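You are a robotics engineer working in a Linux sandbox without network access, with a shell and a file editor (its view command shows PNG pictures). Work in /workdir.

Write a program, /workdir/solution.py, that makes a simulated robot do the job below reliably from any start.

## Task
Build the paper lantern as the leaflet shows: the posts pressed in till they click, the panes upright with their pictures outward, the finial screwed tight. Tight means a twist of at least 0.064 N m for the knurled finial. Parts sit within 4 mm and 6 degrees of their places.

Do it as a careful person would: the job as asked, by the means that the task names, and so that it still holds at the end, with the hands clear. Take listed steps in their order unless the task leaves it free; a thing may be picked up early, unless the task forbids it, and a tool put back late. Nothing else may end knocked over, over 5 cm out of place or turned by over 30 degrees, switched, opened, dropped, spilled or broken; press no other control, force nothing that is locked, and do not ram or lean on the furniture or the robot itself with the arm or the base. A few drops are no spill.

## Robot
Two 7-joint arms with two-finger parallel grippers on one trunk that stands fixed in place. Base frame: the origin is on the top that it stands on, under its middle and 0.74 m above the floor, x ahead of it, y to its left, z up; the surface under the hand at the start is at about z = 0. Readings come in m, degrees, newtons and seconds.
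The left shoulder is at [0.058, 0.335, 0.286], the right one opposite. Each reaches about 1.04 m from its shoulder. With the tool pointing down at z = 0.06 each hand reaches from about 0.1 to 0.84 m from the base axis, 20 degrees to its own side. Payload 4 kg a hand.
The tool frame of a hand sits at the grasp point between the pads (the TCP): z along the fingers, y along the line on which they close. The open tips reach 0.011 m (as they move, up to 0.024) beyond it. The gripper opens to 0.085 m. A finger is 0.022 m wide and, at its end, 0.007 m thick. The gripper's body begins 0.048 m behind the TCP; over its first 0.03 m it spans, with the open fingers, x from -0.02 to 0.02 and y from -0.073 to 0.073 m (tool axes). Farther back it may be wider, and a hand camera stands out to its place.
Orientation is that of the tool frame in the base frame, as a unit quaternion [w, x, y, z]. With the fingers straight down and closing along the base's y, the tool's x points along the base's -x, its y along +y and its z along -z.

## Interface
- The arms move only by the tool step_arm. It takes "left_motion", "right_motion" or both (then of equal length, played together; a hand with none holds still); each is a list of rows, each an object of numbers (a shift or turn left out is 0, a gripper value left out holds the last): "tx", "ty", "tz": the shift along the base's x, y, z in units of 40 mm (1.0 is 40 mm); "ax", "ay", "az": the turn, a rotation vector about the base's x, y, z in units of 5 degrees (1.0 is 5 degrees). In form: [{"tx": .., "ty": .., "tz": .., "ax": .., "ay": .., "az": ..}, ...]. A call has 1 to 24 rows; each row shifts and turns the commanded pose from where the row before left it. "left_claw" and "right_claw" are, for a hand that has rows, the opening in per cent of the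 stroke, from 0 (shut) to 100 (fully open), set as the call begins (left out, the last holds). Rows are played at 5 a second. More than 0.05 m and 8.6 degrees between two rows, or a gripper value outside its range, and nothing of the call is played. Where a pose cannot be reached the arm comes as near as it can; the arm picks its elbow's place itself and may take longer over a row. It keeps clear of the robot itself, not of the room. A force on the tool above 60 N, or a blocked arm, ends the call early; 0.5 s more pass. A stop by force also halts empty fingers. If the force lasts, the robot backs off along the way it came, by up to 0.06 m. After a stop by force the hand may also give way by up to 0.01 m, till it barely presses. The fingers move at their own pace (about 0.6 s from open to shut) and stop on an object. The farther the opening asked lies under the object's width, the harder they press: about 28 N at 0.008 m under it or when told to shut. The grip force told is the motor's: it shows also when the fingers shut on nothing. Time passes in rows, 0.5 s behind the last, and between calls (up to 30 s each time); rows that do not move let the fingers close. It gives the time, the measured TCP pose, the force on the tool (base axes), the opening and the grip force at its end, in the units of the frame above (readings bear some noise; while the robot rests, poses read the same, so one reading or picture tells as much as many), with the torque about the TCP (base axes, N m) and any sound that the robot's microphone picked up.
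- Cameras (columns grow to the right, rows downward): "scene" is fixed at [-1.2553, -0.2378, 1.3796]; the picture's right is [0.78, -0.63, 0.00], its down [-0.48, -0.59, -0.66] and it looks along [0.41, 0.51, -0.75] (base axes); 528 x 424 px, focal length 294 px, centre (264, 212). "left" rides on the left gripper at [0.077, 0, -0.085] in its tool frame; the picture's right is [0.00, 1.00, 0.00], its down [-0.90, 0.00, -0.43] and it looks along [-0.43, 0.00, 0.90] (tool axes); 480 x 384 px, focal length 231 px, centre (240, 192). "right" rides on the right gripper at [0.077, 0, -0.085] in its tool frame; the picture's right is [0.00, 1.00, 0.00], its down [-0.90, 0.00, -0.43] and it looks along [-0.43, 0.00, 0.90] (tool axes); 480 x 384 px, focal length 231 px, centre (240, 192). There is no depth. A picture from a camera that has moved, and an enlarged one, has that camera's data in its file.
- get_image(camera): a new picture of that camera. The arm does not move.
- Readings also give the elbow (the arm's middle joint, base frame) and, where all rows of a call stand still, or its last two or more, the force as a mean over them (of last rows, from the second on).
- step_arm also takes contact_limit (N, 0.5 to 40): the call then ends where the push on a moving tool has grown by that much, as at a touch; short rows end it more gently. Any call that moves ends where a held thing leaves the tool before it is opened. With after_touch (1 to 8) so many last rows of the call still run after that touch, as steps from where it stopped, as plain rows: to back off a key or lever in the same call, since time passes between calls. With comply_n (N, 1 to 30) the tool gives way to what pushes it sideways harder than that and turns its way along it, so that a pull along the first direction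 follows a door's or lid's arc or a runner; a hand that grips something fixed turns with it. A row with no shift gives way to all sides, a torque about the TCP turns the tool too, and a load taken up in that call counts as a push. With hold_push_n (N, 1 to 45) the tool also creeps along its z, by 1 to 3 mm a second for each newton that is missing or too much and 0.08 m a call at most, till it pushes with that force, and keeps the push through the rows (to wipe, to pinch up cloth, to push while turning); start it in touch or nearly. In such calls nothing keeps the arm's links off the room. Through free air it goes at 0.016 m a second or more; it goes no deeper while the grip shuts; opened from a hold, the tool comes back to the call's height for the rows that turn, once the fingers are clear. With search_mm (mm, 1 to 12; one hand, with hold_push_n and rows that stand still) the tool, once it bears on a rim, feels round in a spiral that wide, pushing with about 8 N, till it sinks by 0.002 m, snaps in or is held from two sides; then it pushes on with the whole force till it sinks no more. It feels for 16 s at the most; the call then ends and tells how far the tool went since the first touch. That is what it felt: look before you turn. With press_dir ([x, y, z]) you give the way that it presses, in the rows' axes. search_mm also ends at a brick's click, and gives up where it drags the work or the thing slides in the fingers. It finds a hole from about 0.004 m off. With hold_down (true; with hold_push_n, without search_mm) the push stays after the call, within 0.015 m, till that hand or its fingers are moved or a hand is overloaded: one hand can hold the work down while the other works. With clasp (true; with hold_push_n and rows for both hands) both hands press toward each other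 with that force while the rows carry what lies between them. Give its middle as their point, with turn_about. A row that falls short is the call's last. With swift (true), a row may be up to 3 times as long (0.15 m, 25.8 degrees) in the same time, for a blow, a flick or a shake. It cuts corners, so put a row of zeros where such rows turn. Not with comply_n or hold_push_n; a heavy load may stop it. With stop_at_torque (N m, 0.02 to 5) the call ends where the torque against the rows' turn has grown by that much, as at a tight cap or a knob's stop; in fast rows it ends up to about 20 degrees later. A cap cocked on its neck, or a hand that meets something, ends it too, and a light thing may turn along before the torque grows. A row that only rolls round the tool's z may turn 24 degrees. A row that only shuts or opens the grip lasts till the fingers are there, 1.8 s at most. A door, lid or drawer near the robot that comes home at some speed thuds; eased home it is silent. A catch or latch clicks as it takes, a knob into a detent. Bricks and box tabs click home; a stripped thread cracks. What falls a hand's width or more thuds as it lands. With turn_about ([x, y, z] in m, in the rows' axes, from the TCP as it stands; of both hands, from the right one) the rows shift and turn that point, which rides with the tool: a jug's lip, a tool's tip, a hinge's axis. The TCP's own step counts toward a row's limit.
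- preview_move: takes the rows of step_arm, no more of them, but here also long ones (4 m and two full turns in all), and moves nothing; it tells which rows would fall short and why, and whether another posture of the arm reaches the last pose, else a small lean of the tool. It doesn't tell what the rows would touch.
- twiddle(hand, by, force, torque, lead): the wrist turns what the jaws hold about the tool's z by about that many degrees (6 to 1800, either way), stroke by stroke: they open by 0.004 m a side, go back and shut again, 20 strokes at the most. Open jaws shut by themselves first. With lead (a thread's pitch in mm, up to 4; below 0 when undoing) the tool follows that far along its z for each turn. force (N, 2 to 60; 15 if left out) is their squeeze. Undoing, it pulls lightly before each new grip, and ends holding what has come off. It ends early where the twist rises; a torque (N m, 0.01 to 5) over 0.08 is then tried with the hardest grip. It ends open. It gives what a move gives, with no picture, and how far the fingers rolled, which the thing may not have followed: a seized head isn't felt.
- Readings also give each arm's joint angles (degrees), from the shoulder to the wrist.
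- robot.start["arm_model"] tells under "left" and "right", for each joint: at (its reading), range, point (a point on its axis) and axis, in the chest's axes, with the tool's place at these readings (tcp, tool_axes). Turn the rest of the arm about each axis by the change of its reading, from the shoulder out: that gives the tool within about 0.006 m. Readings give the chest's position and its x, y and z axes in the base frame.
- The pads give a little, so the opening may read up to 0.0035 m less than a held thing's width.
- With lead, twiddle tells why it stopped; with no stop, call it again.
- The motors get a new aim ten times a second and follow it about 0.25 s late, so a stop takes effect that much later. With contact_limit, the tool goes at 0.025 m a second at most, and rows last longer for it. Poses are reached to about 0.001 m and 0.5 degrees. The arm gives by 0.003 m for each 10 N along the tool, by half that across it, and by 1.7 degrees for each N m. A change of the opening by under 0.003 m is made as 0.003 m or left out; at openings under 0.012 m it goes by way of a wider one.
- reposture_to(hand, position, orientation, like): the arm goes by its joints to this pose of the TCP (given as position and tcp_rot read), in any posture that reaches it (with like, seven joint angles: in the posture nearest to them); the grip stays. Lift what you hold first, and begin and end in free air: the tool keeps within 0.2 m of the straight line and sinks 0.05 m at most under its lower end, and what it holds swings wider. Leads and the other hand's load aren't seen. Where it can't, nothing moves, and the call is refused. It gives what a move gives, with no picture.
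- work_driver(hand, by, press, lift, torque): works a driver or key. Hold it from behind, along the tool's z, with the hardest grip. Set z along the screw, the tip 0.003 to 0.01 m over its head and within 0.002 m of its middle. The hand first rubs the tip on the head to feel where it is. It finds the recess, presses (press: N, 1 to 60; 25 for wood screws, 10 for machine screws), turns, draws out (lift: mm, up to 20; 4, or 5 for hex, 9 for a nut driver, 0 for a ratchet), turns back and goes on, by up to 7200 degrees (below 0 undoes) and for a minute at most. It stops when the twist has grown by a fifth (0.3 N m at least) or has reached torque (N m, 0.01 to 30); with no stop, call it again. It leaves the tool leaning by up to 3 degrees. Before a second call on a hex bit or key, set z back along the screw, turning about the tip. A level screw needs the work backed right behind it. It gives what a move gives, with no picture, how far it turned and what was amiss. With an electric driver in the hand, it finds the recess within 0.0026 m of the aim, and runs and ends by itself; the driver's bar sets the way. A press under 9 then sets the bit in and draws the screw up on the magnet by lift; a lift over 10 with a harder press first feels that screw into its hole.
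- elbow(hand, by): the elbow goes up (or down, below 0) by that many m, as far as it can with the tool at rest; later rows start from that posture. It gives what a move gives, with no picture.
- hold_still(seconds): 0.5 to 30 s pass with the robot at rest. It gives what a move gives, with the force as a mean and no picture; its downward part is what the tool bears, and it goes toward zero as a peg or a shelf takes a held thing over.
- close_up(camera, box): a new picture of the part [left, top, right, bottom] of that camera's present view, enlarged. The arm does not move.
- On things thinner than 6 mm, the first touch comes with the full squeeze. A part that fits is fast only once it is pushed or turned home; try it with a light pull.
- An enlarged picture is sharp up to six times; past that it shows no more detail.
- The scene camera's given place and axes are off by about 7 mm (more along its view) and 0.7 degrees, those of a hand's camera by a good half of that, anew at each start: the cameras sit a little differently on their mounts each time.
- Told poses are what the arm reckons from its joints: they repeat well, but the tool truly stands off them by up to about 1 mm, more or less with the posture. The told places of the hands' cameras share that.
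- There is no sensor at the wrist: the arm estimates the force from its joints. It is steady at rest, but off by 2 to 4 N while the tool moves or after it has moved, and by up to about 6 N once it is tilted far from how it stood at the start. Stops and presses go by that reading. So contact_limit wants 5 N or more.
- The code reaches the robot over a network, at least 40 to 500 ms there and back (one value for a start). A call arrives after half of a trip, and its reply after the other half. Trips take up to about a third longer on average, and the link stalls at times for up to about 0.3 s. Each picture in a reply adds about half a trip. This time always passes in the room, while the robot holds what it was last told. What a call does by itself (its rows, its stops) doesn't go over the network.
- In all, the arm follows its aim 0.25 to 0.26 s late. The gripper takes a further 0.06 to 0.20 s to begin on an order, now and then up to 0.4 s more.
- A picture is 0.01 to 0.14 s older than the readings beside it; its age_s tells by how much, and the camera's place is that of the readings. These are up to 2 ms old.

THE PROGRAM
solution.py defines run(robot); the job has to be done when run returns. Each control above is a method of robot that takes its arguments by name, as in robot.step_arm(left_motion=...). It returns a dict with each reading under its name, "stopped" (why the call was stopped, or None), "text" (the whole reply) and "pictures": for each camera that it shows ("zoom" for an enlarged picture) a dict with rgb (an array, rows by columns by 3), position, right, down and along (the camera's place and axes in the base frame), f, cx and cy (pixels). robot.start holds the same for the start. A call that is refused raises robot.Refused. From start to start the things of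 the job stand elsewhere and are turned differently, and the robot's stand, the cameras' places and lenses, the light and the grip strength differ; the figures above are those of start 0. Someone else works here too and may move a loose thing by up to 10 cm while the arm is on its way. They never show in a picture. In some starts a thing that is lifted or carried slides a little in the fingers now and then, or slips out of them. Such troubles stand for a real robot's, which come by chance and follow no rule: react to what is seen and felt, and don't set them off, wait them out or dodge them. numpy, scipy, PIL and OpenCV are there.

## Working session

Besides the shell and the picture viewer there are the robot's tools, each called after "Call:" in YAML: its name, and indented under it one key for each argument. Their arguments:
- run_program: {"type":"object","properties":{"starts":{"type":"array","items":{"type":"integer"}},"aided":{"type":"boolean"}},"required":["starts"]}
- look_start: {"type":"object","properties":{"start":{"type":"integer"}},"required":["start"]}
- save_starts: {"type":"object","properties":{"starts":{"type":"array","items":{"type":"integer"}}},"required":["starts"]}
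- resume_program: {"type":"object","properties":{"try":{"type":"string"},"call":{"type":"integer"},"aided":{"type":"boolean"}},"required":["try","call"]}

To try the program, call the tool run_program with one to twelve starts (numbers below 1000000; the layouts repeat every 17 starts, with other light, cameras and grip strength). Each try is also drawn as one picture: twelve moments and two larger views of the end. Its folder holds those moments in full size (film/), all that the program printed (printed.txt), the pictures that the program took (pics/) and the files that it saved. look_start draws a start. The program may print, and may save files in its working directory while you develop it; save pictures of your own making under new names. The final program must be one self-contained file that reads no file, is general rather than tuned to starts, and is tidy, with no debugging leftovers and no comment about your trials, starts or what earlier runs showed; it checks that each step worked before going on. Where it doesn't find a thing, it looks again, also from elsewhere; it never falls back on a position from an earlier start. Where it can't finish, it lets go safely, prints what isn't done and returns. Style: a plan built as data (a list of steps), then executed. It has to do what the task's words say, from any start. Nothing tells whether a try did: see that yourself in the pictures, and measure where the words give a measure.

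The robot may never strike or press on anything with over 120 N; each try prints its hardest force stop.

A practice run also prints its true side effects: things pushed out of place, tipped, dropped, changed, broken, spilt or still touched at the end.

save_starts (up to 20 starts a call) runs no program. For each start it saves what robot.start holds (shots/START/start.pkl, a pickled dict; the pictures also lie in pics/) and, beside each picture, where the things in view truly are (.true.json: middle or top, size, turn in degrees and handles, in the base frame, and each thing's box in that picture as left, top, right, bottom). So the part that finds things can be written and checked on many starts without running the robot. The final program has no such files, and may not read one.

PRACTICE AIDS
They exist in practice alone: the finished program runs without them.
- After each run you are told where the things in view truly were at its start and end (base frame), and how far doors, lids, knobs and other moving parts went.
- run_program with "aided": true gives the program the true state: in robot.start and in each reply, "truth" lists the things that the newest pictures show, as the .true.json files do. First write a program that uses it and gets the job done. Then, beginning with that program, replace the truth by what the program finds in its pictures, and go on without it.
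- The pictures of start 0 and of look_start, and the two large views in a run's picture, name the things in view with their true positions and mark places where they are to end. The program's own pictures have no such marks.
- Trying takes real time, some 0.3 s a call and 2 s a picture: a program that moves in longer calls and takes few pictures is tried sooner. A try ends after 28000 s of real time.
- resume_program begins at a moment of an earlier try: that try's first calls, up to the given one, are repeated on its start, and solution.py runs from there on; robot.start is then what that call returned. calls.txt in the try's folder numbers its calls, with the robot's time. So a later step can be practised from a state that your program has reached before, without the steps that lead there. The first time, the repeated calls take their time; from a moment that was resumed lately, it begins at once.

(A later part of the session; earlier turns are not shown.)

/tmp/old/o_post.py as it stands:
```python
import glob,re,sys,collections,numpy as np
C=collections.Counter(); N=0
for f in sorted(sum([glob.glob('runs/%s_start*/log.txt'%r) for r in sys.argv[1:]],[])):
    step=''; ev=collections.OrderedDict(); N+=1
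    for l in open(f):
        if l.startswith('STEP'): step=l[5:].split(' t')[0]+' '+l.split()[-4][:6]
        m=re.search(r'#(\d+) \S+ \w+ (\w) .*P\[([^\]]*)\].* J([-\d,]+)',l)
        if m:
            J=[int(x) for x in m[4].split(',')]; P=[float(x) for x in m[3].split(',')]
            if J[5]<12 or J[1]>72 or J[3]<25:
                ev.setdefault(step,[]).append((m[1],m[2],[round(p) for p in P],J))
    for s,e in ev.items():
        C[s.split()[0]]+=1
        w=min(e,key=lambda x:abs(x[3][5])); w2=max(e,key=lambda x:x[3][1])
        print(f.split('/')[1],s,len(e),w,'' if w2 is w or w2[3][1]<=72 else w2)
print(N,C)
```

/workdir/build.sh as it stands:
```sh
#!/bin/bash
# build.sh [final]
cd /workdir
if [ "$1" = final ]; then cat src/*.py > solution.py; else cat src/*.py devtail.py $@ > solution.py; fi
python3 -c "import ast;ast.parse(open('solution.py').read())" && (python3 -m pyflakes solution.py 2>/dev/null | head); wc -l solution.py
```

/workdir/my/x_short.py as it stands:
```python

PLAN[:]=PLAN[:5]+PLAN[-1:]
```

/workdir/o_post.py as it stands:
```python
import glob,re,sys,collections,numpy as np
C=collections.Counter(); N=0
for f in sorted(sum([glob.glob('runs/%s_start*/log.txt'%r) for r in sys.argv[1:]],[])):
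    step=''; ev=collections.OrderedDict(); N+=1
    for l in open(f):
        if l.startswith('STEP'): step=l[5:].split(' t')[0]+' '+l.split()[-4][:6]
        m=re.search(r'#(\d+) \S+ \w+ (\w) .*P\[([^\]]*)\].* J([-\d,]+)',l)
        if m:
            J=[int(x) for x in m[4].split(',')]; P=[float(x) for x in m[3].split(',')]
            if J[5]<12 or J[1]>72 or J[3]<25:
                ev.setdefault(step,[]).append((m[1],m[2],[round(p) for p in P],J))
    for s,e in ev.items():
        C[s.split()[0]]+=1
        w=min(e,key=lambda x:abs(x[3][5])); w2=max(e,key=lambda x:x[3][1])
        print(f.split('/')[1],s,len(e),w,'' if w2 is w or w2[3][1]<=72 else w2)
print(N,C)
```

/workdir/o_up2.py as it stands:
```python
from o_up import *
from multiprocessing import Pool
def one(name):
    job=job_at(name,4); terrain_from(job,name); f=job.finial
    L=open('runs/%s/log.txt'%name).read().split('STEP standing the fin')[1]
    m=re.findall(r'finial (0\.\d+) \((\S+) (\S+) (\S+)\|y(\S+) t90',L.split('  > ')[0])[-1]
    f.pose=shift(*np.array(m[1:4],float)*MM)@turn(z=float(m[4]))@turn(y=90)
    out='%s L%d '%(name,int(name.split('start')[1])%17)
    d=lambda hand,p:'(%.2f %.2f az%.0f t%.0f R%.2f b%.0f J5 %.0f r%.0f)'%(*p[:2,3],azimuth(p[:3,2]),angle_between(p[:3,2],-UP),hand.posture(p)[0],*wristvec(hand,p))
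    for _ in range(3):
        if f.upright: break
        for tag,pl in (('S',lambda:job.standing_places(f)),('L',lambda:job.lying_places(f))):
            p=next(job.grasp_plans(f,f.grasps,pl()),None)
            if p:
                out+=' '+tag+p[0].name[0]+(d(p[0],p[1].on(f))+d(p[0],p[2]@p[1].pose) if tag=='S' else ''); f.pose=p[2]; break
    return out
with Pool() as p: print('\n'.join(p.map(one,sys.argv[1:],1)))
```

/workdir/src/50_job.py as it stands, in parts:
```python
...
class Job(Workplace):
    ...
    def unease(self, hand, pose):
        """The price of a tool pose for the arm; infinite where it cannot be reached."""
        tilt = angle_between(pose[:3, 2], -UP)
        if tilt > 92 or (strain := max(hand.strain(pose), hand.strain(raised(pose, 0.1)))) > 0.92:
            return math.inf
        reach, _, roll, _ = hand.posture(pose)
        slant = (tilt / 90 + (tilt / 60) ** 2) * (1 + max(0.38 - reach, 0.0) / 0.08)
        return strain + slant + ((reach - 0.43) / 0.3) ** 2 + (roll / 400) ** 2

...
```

```bash
cd /workdir && sed -i 's|(1 + max(0.38 - reach, 0.0) / 0.08)|(1 + max(0.34 - reach, 0.0) / 0.04)|' src/50_job.py && python3 o_up2.py 038_start290 033_start246 033_start251 033_start252 033_start256 033_start253
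```

```text
038_start290 L1  Lr Sr(0.45 -0.36 az-90 t45 R0.44 b55 J5 -50 r20)(0.38 0.27 az120 t45 R0.59 b51 J5 62 r121)
033_start246 L8  Ll Sr(0.44 0.16 az30 t45 R0.43 b31 J5 -130 r-160)(0.39 -0.39 az-120 t45 R0.46 b63 J5 -33 r17)
033_start251 L13  Lr Sr(0.58 -0.26 az60 t30 R0.44 b30 J5 66 r-53)(0.34 0.26 az30 t60 R0.48 b51 J5 -116 r-163)
033_start252 L14  Sl(0.14 -0.17 az-130 t45 R0.41 b43 J5 -92 r160)(0.37 0.53 az-60 t45 R0.44 b57 J5 -45 r-19)
033_start256 L1  Ll Sr(0.39 0.27 az120 t45 R0.60 b51 J5 61 r120)(0.45 -0.37 az-90 t45 R0.43 b55 J5 -51 r20)
033_start253 L15  Lr Sr(0.36 0.01 az120 t30 R0.43 b39 J5 53 r-43)(0.37 0.32 az30 t60 R0.54 b46 J5 -111 r-150)
```

```bash
cd /workdir && ./build.sh my/x_short.py
```

```text
2828 solution.py
```

Call:
run_program:
  starts: [341,290,280,297,268,285,269,286]
  aided: true

```text
start 341: the program ran to its end; ended at 241 s after 141 calls; force stops 0; side effects: none; picture: runs/039_start341/film.png
truly, at the start (base frame, m): battery tea light middle [0.242, -0.278, 0.019], turned 176.0 degrees; star pane middle [0.268, 0.406, 0.058], turned -90.0 degrees; tree pane middle [0.194, 0.29, 0.058], turned -90.0 degrees; moon pane middle [0.194, 0.406, 0.058], turned -90.0 degrees; house pane middle [0.274, 0.29, 0.058], turned -90.0 degrees; lantern roof middle [0.378, -0.084, 0.029], turned -174.0 degrees; grooved post middle [0.211, -0.047, 0.069], turned -126.0 degrees; grooved post middle [0.259, -0.082, 0.069], turned -126.0 degrees; grooved post middle [0.176, -0.096, 0.069], turned -126.0 degrees; grooved post middle [0.224, -0.131, 0.069], turned -126.0 degrees; knurled finial middle [0.437, 0.181, 0.012], turned 46.0 degrees; leaflet middle [0.604, 0.08, 0.133], turned -90.0 degrees; folded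 pink t-shirt middle [0.539, 0.435, 0.031], turned 91.0 degrees; folded pink t-shirt middle [0.54, 0.443, 0.01], turned 89.0 degrees; lantern base middle [0.3, 0.1, 0.013], turned -90.0 degrees; pane rack middle [0.231, 0.348, 0.011], turned -90.0 degrees
truly, at the end (base frame, m): battery tea light middle [0.242, -0.278, 0.019], turned 176.0 degrees; star pane middle [0.268, 0.406, 0.058], turned -90.0 degrees; tree pane middle [0.194, 0.29, 0.058], turned -90.0 degrees; moon pane middle [0.194, 0.406, 0.058], turned -90.0 degrees; house pane middle [0.274, 0.29, 0.058], turned -90.0 degrees; lantern roof middle [0.378, -0.084, 0.029], turned -174.0 degrees; grooved post middle [0.211, -0.047, 0.069], turned -126.0 degrees; grooved post middle [0.259, -0.082, 0.069], turned -126.0 degrees; grooved post middle [0.176, -0.096, 0.069], turned -126.0 degrees; grooved post middle [0.224, -0.131, 0.069], turned -126.0 degrees; knurled finial middle [0.38, 0.28, 0.016], turned -41.0 degrees; teal pen cap middle [0.501, -0.574, 0.036], turned 90.0 degrees; leaflet middle [0.296, -0.785, 0.133], turned 90.0 degrees; peg board middle [0.53, -0.6, 0.012], turned 90.0 degrees; folded pink t-shirt middle [0.539, 0.435, 0.031], turned 91.0 degrees; brass ring middle [0.56, -0.574, 0.016], turned 90.0 degrees
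The lantern is built.

start 290: the program ran to its end; ended at 279 s after 175 calls; force stops 0; side effects: none; picture: runs/039_start290/film.png
truly, at the start (base frame, m): battery tea light middle [0.242, -0.278, 0.019], turned 176.0 degrees; moon pane middle [0.194, 0.406, 0.058], turned -90.0 degrees; house pane middle [0.274, 0.29, 0.058], turned -90.0 degrees; lantern roof middle [0.378, -0.084, 0.029], turned -174.0 degrees; grooved post middle [0.211, -0.047, 0.069], turned -126.0 degrees; grooved post middle [0.259, -0.082, 0.069], turned -126.0 degrees; grooved post middle [0.176, -0.096, 0.069], turned -126.0 degrees; grooved post middle [0.224, -0.131, 0.069], turned -126.0 degrees; knurled finial middle [0.437, 0.181, 0.012], turned 46.0 degrees; leaflet middle [0.604, 0.08, 0.133], turned -90.0 degrees; folded pink t-shirt middle [0.539, 0.435, 0.031], turned 91.0 degrees; folded pink t-shirt middle [0.54, 0.443, 0.01], turned 89.0 degrees; lantern base middle [0.3, 0.1, 0.013], turned -90.0 degrees; pane rack middle [0.231, 0.348, 0.011], turned -90.0 degrees; post rack middle [0.218, -0.089, 0.011], turned -126.0 degrees
truly, at the end (base frame, m): battery tea light middle [0.242, -0.278, 0.019], turned 176.0 degrees; star pane middle [0.268, 0.406, 0.058], turned -90.0 degrees; tree pane middle [0.194, 0.29, 0.058], turned -90.0 degrees; moon pane middle [0.194, 0.406, 0.058], turned -90.0 degrees; house pane middle [0.274, 0.29, 0.058], turned -90.0 degrees; lantern roof middle [0.378, -0.084, 0.029], turned -174.0 degrees; grooved post middle [0.211, -0.047, 0.069], turned -126.0 degrees; grooved post middle [0.259, -0.082, 0.069], turned -126.0 degrees; grooved post middle [0.176, -0.096, 0.069], turned -126.0 degrees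; grooved post middle [0.224, -0.131, 0.069], turned -126.0 degrees; knurled finial middle [0.471, -0.299, 0.016], turned 135.0 degrees; teal pen cap middle [0.501, -0.574, 0.036], turned 90.0 degrees; leaflet middle [0.296, -0.785, 0.133], turned 90.0 degrees; folded pink t-shirt middle [0.539, 0.435, 0.031], turned 91.0 degrees; peg board middle [0.53, -0.6, 0.012], turned 90.0 degrees; brass ring middle [0.56, -0.574, 0.016], turned 90.0 degrees
standing the finial up: the finial has left the fingers
The lantern is built.

start 280: the program ran to its end; ended at 443 s after 219 calls; force stops 0; side effects: none; picture: runs/039_start280/film.png
truly, at the start (base frame, m): battery tea light middle [0.323, -0.302, 0.019], turned -164.0 degrees; star pane middle [0.355, 0.395, 0.058], turned -108.0 degrees; tree pane middle [0.249, 0.307, 0.058], turned -108.0 degrees; moon pane middle [0.284, 0.417, 0.058], turned -108.0 degrees; house pane middle [0.325, 0.282, 0.058], turned -108.0 degrees; lantern roof middle [0.422, -0.115, 0.029], turned -88.0 degrees; grooved post middle [0.249, -0.11, 0.069], turned -83.0 degrees; grooved post middle [0.309, -0.103, 0.069], turned -83.0 degrees; grooved post middle [0.256, -0.17, 0.069], turned -83.0 degrees; grooved post middle [0.315, -0.163, 0.069], turned -83.0 degrees; knurled finial middle [0.32, -0.016, 0.012], turned 34.0 degrees; leaflet middle [0.604, 0.08, 0.133], turned -90.0 degrees; lantern base middle [0.3, 0.1, 0.013], turned -90.0 degrees; pane rack middle [0.302, 0.351, 0.011], turned -108.0 degrees; folded pink t-shirt middle [0.539, 0.435, 0.031], turned 91.0 degrees; post rack middle [0.282, -0.137, 0.011], turned -83.0 degrees
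truly, at the end (base frame, m): battery tea light middle [0.323, -0.302, 0.019], turned -164.0 degrees; star pane middle [0.355, 0.395, 0.058], turned -108.0 degrees; tree pane middle [0.249, 0.307, 0.058], turned -108.0 degrees; moon pane middle [0.284, 0.417, 0.058], turned -108.0 degrees; house pane middle [0.325, 0.282, 0.058], turned -108.0 degrees; lantern roof middle [0.422, -0.115, 0.029], turned -88.0 degrees; grooved post middle [0.249, -0.11, 0.069], turned -83.0 degrees; grooved post middle [0.309, -0.103, 0.069], turned -83.0 degrees; grooved post middle [0.256, -0.17, 0.069], turned -83.0 degrees; grooved post middle [0.315, -0.163, 0.069], turned -83.0 degrees; knurled finial middle [0.449, 0.18, 0.016], turned 31.0 degrees; teal pen cap middle [0.501, -0.574, 0.036], turned 90.0 degrees; leaflet middle [0.297, -0.785, 0.133], turned 90.0 degrees; folded pink t-shirt middle [0.539, 0.435, 0.031], turned 91.0 degrees; peg board middle [0.53, -0.6, 0.012], turned 90.0 degrees; brass ring middle [0.56, -0.574, 0.016], turned 90.0 degrees
standing the finial up: the finial has left the fingers
The lantern is built.

start 297: the program ran to its end; ended at 239 s after 139 calls; force stops 0; side effects: none; picture: runs/039_start297/film.png
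truly, at the start (base frame, m): battery tea light middle [0.323, -0.302, 0.019], turned -164.0 degrees; star pane middle [0.355, 0.395, 0.058], turned -108.0 degrees; house pane middle [0.325, 0.282, 0.058], turned -108.0 degrees; lantern roof middle [0.422, -0.115, 0.029], turned -88.0 degrees; grooved post middle [0.249, -0.11, 0.069], turned -83.0 degrees; grooved post middle [0.309, -0.103, 0.069], turned -83.0 degrees; grooved post middle [0.256, -0.17, 0.069], turned -83.0 degrees; grooved post middle [0.315, -0.163, 0.069], turned -83.0 degrees; knurled finial middle [0.32, -0.016, 0.012], turned 34.0 degrees; leaflet middle [0.604, 0.08, 0.133], turned -90.0 degrees; folded pink t-shirt middle [0.539, 0.435, 0.031], turned 91.0 degrees; folded pink t-shirt middle [0.54, 0.444, 0.01], turned 89.0 degrees; pane rack middle [0.302, 0.351, 0.011], turned -108.0 degrees; lantern base middle [0.3, 0.1, 0.013], turned -90.0 degrees; post rack middle [0.282, -0.137, 0.011], turned -83.0 degrees
truly, at the end (base frame, m): battery tea light middle [0.323, -0.302, 0.019], turned -164.0 degrees; star pane middle [0.355, 0.395, 0.058], turned -108.0 degrees; tree pane middle [0.249, 0.307, 0.058], turned -108.0 degrees; moon pane middle [0.284, 0.417, 0.058], turned -108.0 degrees; house pane middle [0.325, 0.282, 0.058], turned -108.0 degrees; lantern roof middle [0.422, -0.115, 0.029], turned -88.0 degrees; grooved post middle [0.249, -0.11, 0.069], turned -83.0 degrees; grooved post middle [0.309, -0.103, 0.069], turned -83.0 degrees; grooved post middle [0.256, -0.17, 0.069], turned -83.0 degrees; grooved post middle [0.315, -0.163, 0.069], turned -83.0 degrees; knurled finial middle [0.451, 0.18, 0.016], turned 166.0 degrees; teal pen cap middle [0.501, -0.574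, 0.036], turned 90.0 degrees; leaflet middle [0.297, -0.785, 0.133], turned 90.0 degrees; folded pink t-shirt middle [0.539, 0.435, 0.031], turned 91.0 degrees; peg board middle [0.53, -0.6, 0.012], turned 90.0 degrees; brass ring middle [0.56, -0.574, 0.016], turned 90.0 degrees
The lantern is built.

start 268: the program ran to its end; ended at 275 s after 143 calls; force stops 0; side effects: none; picture: runs/039_start268/film.png
truly, at the start (base frame, m): battery tea light middle [0.37, 0.046, 0.019], turned -123.0 degrees; star pane middle [0.258, 0.411, 0.058], turned -107.0 degrees; tree pane middle [0.154, 0.321, 0.058], turned -107.0 degrees; moon pane middle [0.187, 0.432, 0.058], turned -107.0 degrees; house pane middle [0.231, 0.298, 0.058], turned -107.0 degrees; lantern roof middle [0.334, -0.174, 0.029], turned -88.0 degrees; grooved post middle [0.157, -0.019, 0.069], turned -118.0 degrees; grooved post middle [0.21, -0.047, 0.069], turned -118.0 degrees; grooved post middle [0.129, -0.072, 0.069], turned -118.0 degrees; grooved post middle [0.182, -0.1, 0.069], turned -118.0 degrees; knurled finial middle [0.379, 0.119, 0.012], turned -10.0 degrees; folded pink t-shirt middle [0.489, 0.435, 0.031], turned 91.0 degrees; folded pink t-shirt middle [0.49, 0.444, 0.01], turned 89.0 degrees; leaflet middle [0.554, 0.08, 0.133], turned -90.0 degrees; lantern base middle [0.25, 0.1, 0.013], turned -90.0 degrees; post rack middle [0.169, -0.06, 0.011], turned -118.0 degrees
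truly, at the end (base frame, m): battery tea light middle [0.37, 0.046, 0.019], turned -123.0 degrees; star pane middle [0.258, 0.411, 0.058], turned -107.0 degrees; tree pane middle [0.154, 0.321, 0.058], turned -107.0 degrees; moon pane middle [0.187, 0.432, 0.058], turned -107.0 degrees; house pane middle [0.231, 0.298, 0.058], turned -107.0 degrees; lantern roof middle [0.334, -0.174, 0.029], turned -88.0 degrees; grooved post middle [0.157, -0.019, 0.069], turned -118.0 degrees; grooved post middle [0.21, -0.047, 0.069], turned -118.0 degrees; grooved post middle [0.129, -0.072, 0.069], turned -118.0 degrees; grooved post middle [0.182, -0.1, 0.069], turned -118.0 degrees; knurled finial middle [0.37, 0.271, 0.016], turned -140.0 degrees; teal pen cap middle [0.451, -0.574, 0.036], turned 90.0 degrees; leaflet middle [0.247, -0.785, 0.133], turned 90.0 degrees; brass ring middle [0.51, -0.574, 0.016], turned 90.0 degrees; folded pink t-shirt middle [0.489, 0.435, 0.031], turned 91.0 degrees; peg board middle [0.48, -0.6, 0.012], turned 90.0 degrees
The lantern is built.

start 285: the program ran to its end; ended at 247 s after 142 calls; force stops 0; side effects: none; picture: runs/039_start285/film.png
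truly, at the start (base frame, m): battery tea light middle [0.37, 0.046, 0.019], turned -123.0 degrees; star pane middle [0.259, 0.411, 0.058], turned -107.0 degrees; tree pane middle [0.154, 0.321, 0.058], turned -107.0 degrees; house pane middle [0.231, 0.298, 0.058], turned -107.0 degrees; lantern roof middle [0.334, -0.174, 0.029], turned -88.0 degrees; grooved post middle [0.157, -0.019, 0.069], turned -118.0 degrees; grooved post middle [0.21, -0.047, 0.069], turned -118.0 degrees; grooved post middle [0.129, -0.072, 0.069], turned -118.0 degrees; grooved post middle [0.182, -0.1, 0.069], turned -118.0 degrees; knurled finial middle [0.379, 0.119, 0.012], turned -10.0 degrees; leaflet middle [0.554, 0.08, 0.133], turned -90.0 degrees; lantern base middle [0.25, 0.1, 0.013], turned -90.0 degrees; folded pink t-shirt middle [0.489, 0.435, 0.031], turned 91.0 degrees; post rack middle [0.169, -0.06, 0.011], turned -118.0 degrees; folded pink t-shirt middle [0.49, 0.443, 0.01], turned 89.0 degrees; pane rack middle [0.206, 0.366, 0.011], turned -107.0 degrees
truly, at the end (base frame, m): battery tea light middle [0.37, 0.046, 0.019], turned -123.0 degrees; star pane middle [0.259, 0.411, 0.058], turned -107.0 degrees; tree pane middle [0.154, 0.321, 0.058], turned -107.0 degrees; moon pane middle [0.187, 0.432, 0.058], turned -107.0 degrees; house pane middle [0.231, 0.298, 0.058], turned -107.0 degrees; lantern roof middle [0.334, -0.174, 0.029], turned -88.0 degrees; grooved post middle [0.157, -0.019, 0.069], turned -118.0 degrees; grooved post middle [0.21, -0.047, 0.069], turned -118.0 degrees; grooved post middle [0.129, -0.072, 0.069], turned -118.0 degrees; grooved post middle [0.182, -0.1, 0.069], turned -118.0 degrees; knurled finial middle [0.361, 0.27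, 0.016], turned -178.0 degrees; teal pen cap middle [0.451, -0.574, 0.036], turned 90.0 degrees; leaflet middle [0.246, -0.785, 0.133], turned 90.0 degrees; folded pink t-shirt middle [0.489, 0.435, 0.031], turned 91.0 degrees; brass ring middle [0.51, -0.574, 0.016], turned 90.0 degrees; peg board middle [0.48, -0.6, 0.012], turned 90.0 degrees
The lantern is built.

start 269: the program ran to its end; ended at 228 s after 124 calls; force stops 0; side effects: none; picture: runs/039_start269/film.png
truly, at the start (base frame, m): battery tea light middle [0.186, -0.1, 0.019], turned -40.0 degrees; star pane middle [0.317, 0.275, 0.058], turned -125.0 degrees; tree pane middle [0.19, 0.222, 0.058], turned -125.0 degrees; moon pane middle [0.256, 0.318, 0.058], turned -125.0 degrees; house pane middle [0.256, 0.177, 0.058], turned -125.0 degrees; lantern roof middle [0.42, -0.187, 0.029], turned -89.0 degrees; grooved post middle [0.258, -0.25, 0.069], turned -95.0 degrees; grooved post middle [0.317, -0.256, 0.069], turned -95.0 degrees; grooved post middle [0.252, -0.31, 0.069], turned -95.0 degrees; grooved post middle [0.312, -0.316, 0.069], turned -95.0 degrees; lantern base middle [0.3, 0.0, 0.013], turned -90.0 degrees; leaflet middle [0.604, -0.02, 0.133], turned -90.0 degrees; post rack middle [0.285, -0.283, 0.011], turned -95.0 degrees; pane rack middle [0.253, 0.249, 0.011], turned -125.0 degrees; folded pink t-shirt middle [0.539, 0.335, 0.031], turned 91.0 degrees; folded pink t-shirt middle [0.54, 0.344, 0.01], turned 89.0 degrees
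truly, at the end (base frame, m): battery tea light middle [0.186, -0.1, 0.019], turned -40.0 degrees; star pane middle [0.317, 0.275, 0.058], turned -125.0 degrees; tree pane middle [0.19, 0.222, 0.058], turned -125.0 degrees; moon pane middle [0.256, 0.318, 0.058], turned -125.0 degrees; house pane middle [0.256, 0.177, 0.058], turned -125.0 degrees; lantern roof middle [0.42, -0.187, 0.029], turned -89.0 degrees; grooved post middle [0.258, -0.25, 0.069], turned -95.0 degrees; grooved post middle [0.317, -0.256, 0.069], turned -95.0 degrees; grooved post middle [0.252, -0.31, 0.069], turned -95.0 degrees; grooved post middle [0.312, -0.316, 0.069], turned -95.0 degrees; knurled finial middle [0.5, -0.48, 0.016], turned 90.0 degrees; teal pen cap middle [0.501, -0.674, 0.036], turned 90.0 degrees
The lantern is built.

start 286: the program ran to its end; ended at 192 s after 113 calls; force stops 0; side effects: none; picture: runs/039_start286/film.png
truly, at the start (base frame, m): lantern roof middle [0.42, -0.187, 0.029], turned -89.0 degrees; grooved post middle [0.258, -0.25, 0.069], turned -95.0 degrees; grooved post middle [0.317, -0.256, 0.069], turned -95.0 degrees; grooved post middle [0.252, -0.31, 0.069], turned -95.0 degrees; grooved post middle [0.312, -0.316, 0.069], turned -95.0 degrees; leaflet middle [0.604, -0.02, 0.133], turned -90.0 degrees; teal pen cap middle [0.501, -0.674, 0.036], turned 90.0 degrees; brass ring middle [0.56, -0.674, 0.016], turned 90.0 degrees; peg board middle [0.53, -0.7, 0.012], turned 90.0 degrees; folded pink t-shirt middle [0.539, 0.335, 0.031], turned 91.0 degrees; post rack middle [0.285, -0.283, 0.011], turned -95.0 degrees; lantern base middle [0.3, 0.0, 0.013], turned -90.0 degrees; folded pink t-shirt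 middle [0.54, 0.344, 0.01], turned 89.0 degrees; pane rack middle [0.253, 0.249, 0.011], turned -125.0 degrees
truly, at the end (base frame, m): battery tea light middle [0.186, -0.1, 0.019], turned -40.0 degrees; star pane middle [0.317, 0.275, 0.058], turned -125.0 degrees; tree pane middle [0.19, 0.222, 0.058], turned -125.0 degrees; moon pane middle [0.256, 0.318, 0.058], turned -125.0 degrees; house pane middle [0.256, 0.177, 0.058], turned -125.0 degrees; lantern roof middle [0.42, -0.187, 0.029], turned -89.0 degrees; grooved post middle [0.258, -0.25, 0.069], turned -95.0 degrees; grooved post middle [0.317, -0.256, 0.069], turned -95.0 degrees; grooved post middle [0.252, -0.31, 0.069], turned -95.0 degrees; grooved post middle [0.312, -0.316, 0.069], turned -95.0 degrees; knurled finial middle [0.371, 0.59, 0.016], turned -61.0 degrees; teal pen cap middle [0.501, -0.674, 0.036], turned 90.0 degrees; pink t-shirt middle [0.528, 0.684, 0.03], its own corners (two of the hem, then the upper outer ends) [[0.563, 0.672, 0.002], [0.554, 0.614, 0.002], [0.573, 0.651, 0.023], [0.494, 0.683, 0.002]], the middle of its top edge [0.496, 0.62, 0.002], 21% lying open
The lantern is built.
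```

```bash
cd /workdir && grep -l leant runs/039*/log.txt; python3 o_post.py 039; grep -c 'elbo ' runs/039*/log.txt | tr '\n' ' '; grep -c 'grasp finial' runs/039*/log.txt | tr '\n' ' '
```

```text
039_start286 standing up 4 ('90', 'l', [142, -170, 26], [24, 66, -49, 114, -21, 5, 105]) 
039_start341 standing up 1 ('120', 'r', [388, 268, 96], [17, 74, -64, 70, 24, 43, 64]) 
8 Counter({'standing': 2})
runs/039_start268/log.txt:0 runs/039_start269/log.txt:3 runs/039_start280/log.txt:2 runs/039_start285/log.txt:0 runs/039_start286/log.txt:1 runs/039_start290/log.txt:2 runs/039_start297/log.txt:2 runs/039_start341/log.txt:2 runs/039_start268/log.txt:2 runs/039_start269/log.txt:1 runs/039_start280/log.txt:5 runs/039_start285/log.txt:2 runs/039_start286/log.txt:1 runs/039_start290/log.txt:3 runs/039_start297/log.txt:2 runs/039_start341/log.txt:2 
```

```bash
cd /workdir && rm -rf my/src_039 && cp -r src my/src_039 && ./build.sh && awk 'length>100{print FILENAME": "FNR}' src/*.py; cat chk.py | head -50
```

```text
2826 solution.py
# chk.py RUN : judge the tries of a run from their logged truth
import sys,glob,pickle,numpy as np,re,os
def wrap(a,p=360): return (a+p/2)%p-p/2
for d in sorted(glob.glob('runs/%s_start*'%sys.argv[1])):
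    L=open(d+'/log.txt').read(); T=pickle.load(open(d+'/truth.pkl','rb'))
    last=lambda n:T[n][max(T[n])] if n in T else None
    b=last('lantern base'); out=[]
    if b:
        b=b[0]; c=np.array(b['centre']); yaw=b['yaw']
        R=np.array([[np.cos(np.radians(yaw+90)),-np.sin(np.radians(yaw+90)),0],[np.sin(np.radians(yaw+90)),np.cos(np.radians(yaw+90)),0],[0,0,1]])
        for n,p,y in(('star pane',(-.045,0,.078),0),('tree pane',(0,-.045,.078),90),('house pane',(.045,0,.078),180),('moon pane',(0,.045,.078),-90),('battery tea light',(0,0,.039),None),('lantern roof',(0,0,.153),None),('knurled finial',(0,0,.188),None)):
            t=last(n)[0]; e=np.linalg.norm(np.array(t['centre'])-c*[1,1,0]-R@p)
            if e>.003 or t.get('tilt',0)>4 or (y is not None and abs(wrap(t['yaw']-yaw-y))>4): out.append('%s e%.0f y%s t%s'%(n,e*1000,t['yaw'],t.get('tilt')))
    tr=[l.split(None,2)[2][:60] for l in L.split('\n') if 'TROUBLE' in l and 'no hand can take' not in l]
    print(os.path.basename(d),'L%d'%(int(d.split('start')[1])%17),re.findall(r'END (\S+)',L),'OK' if not out else out,tr[:6])
```

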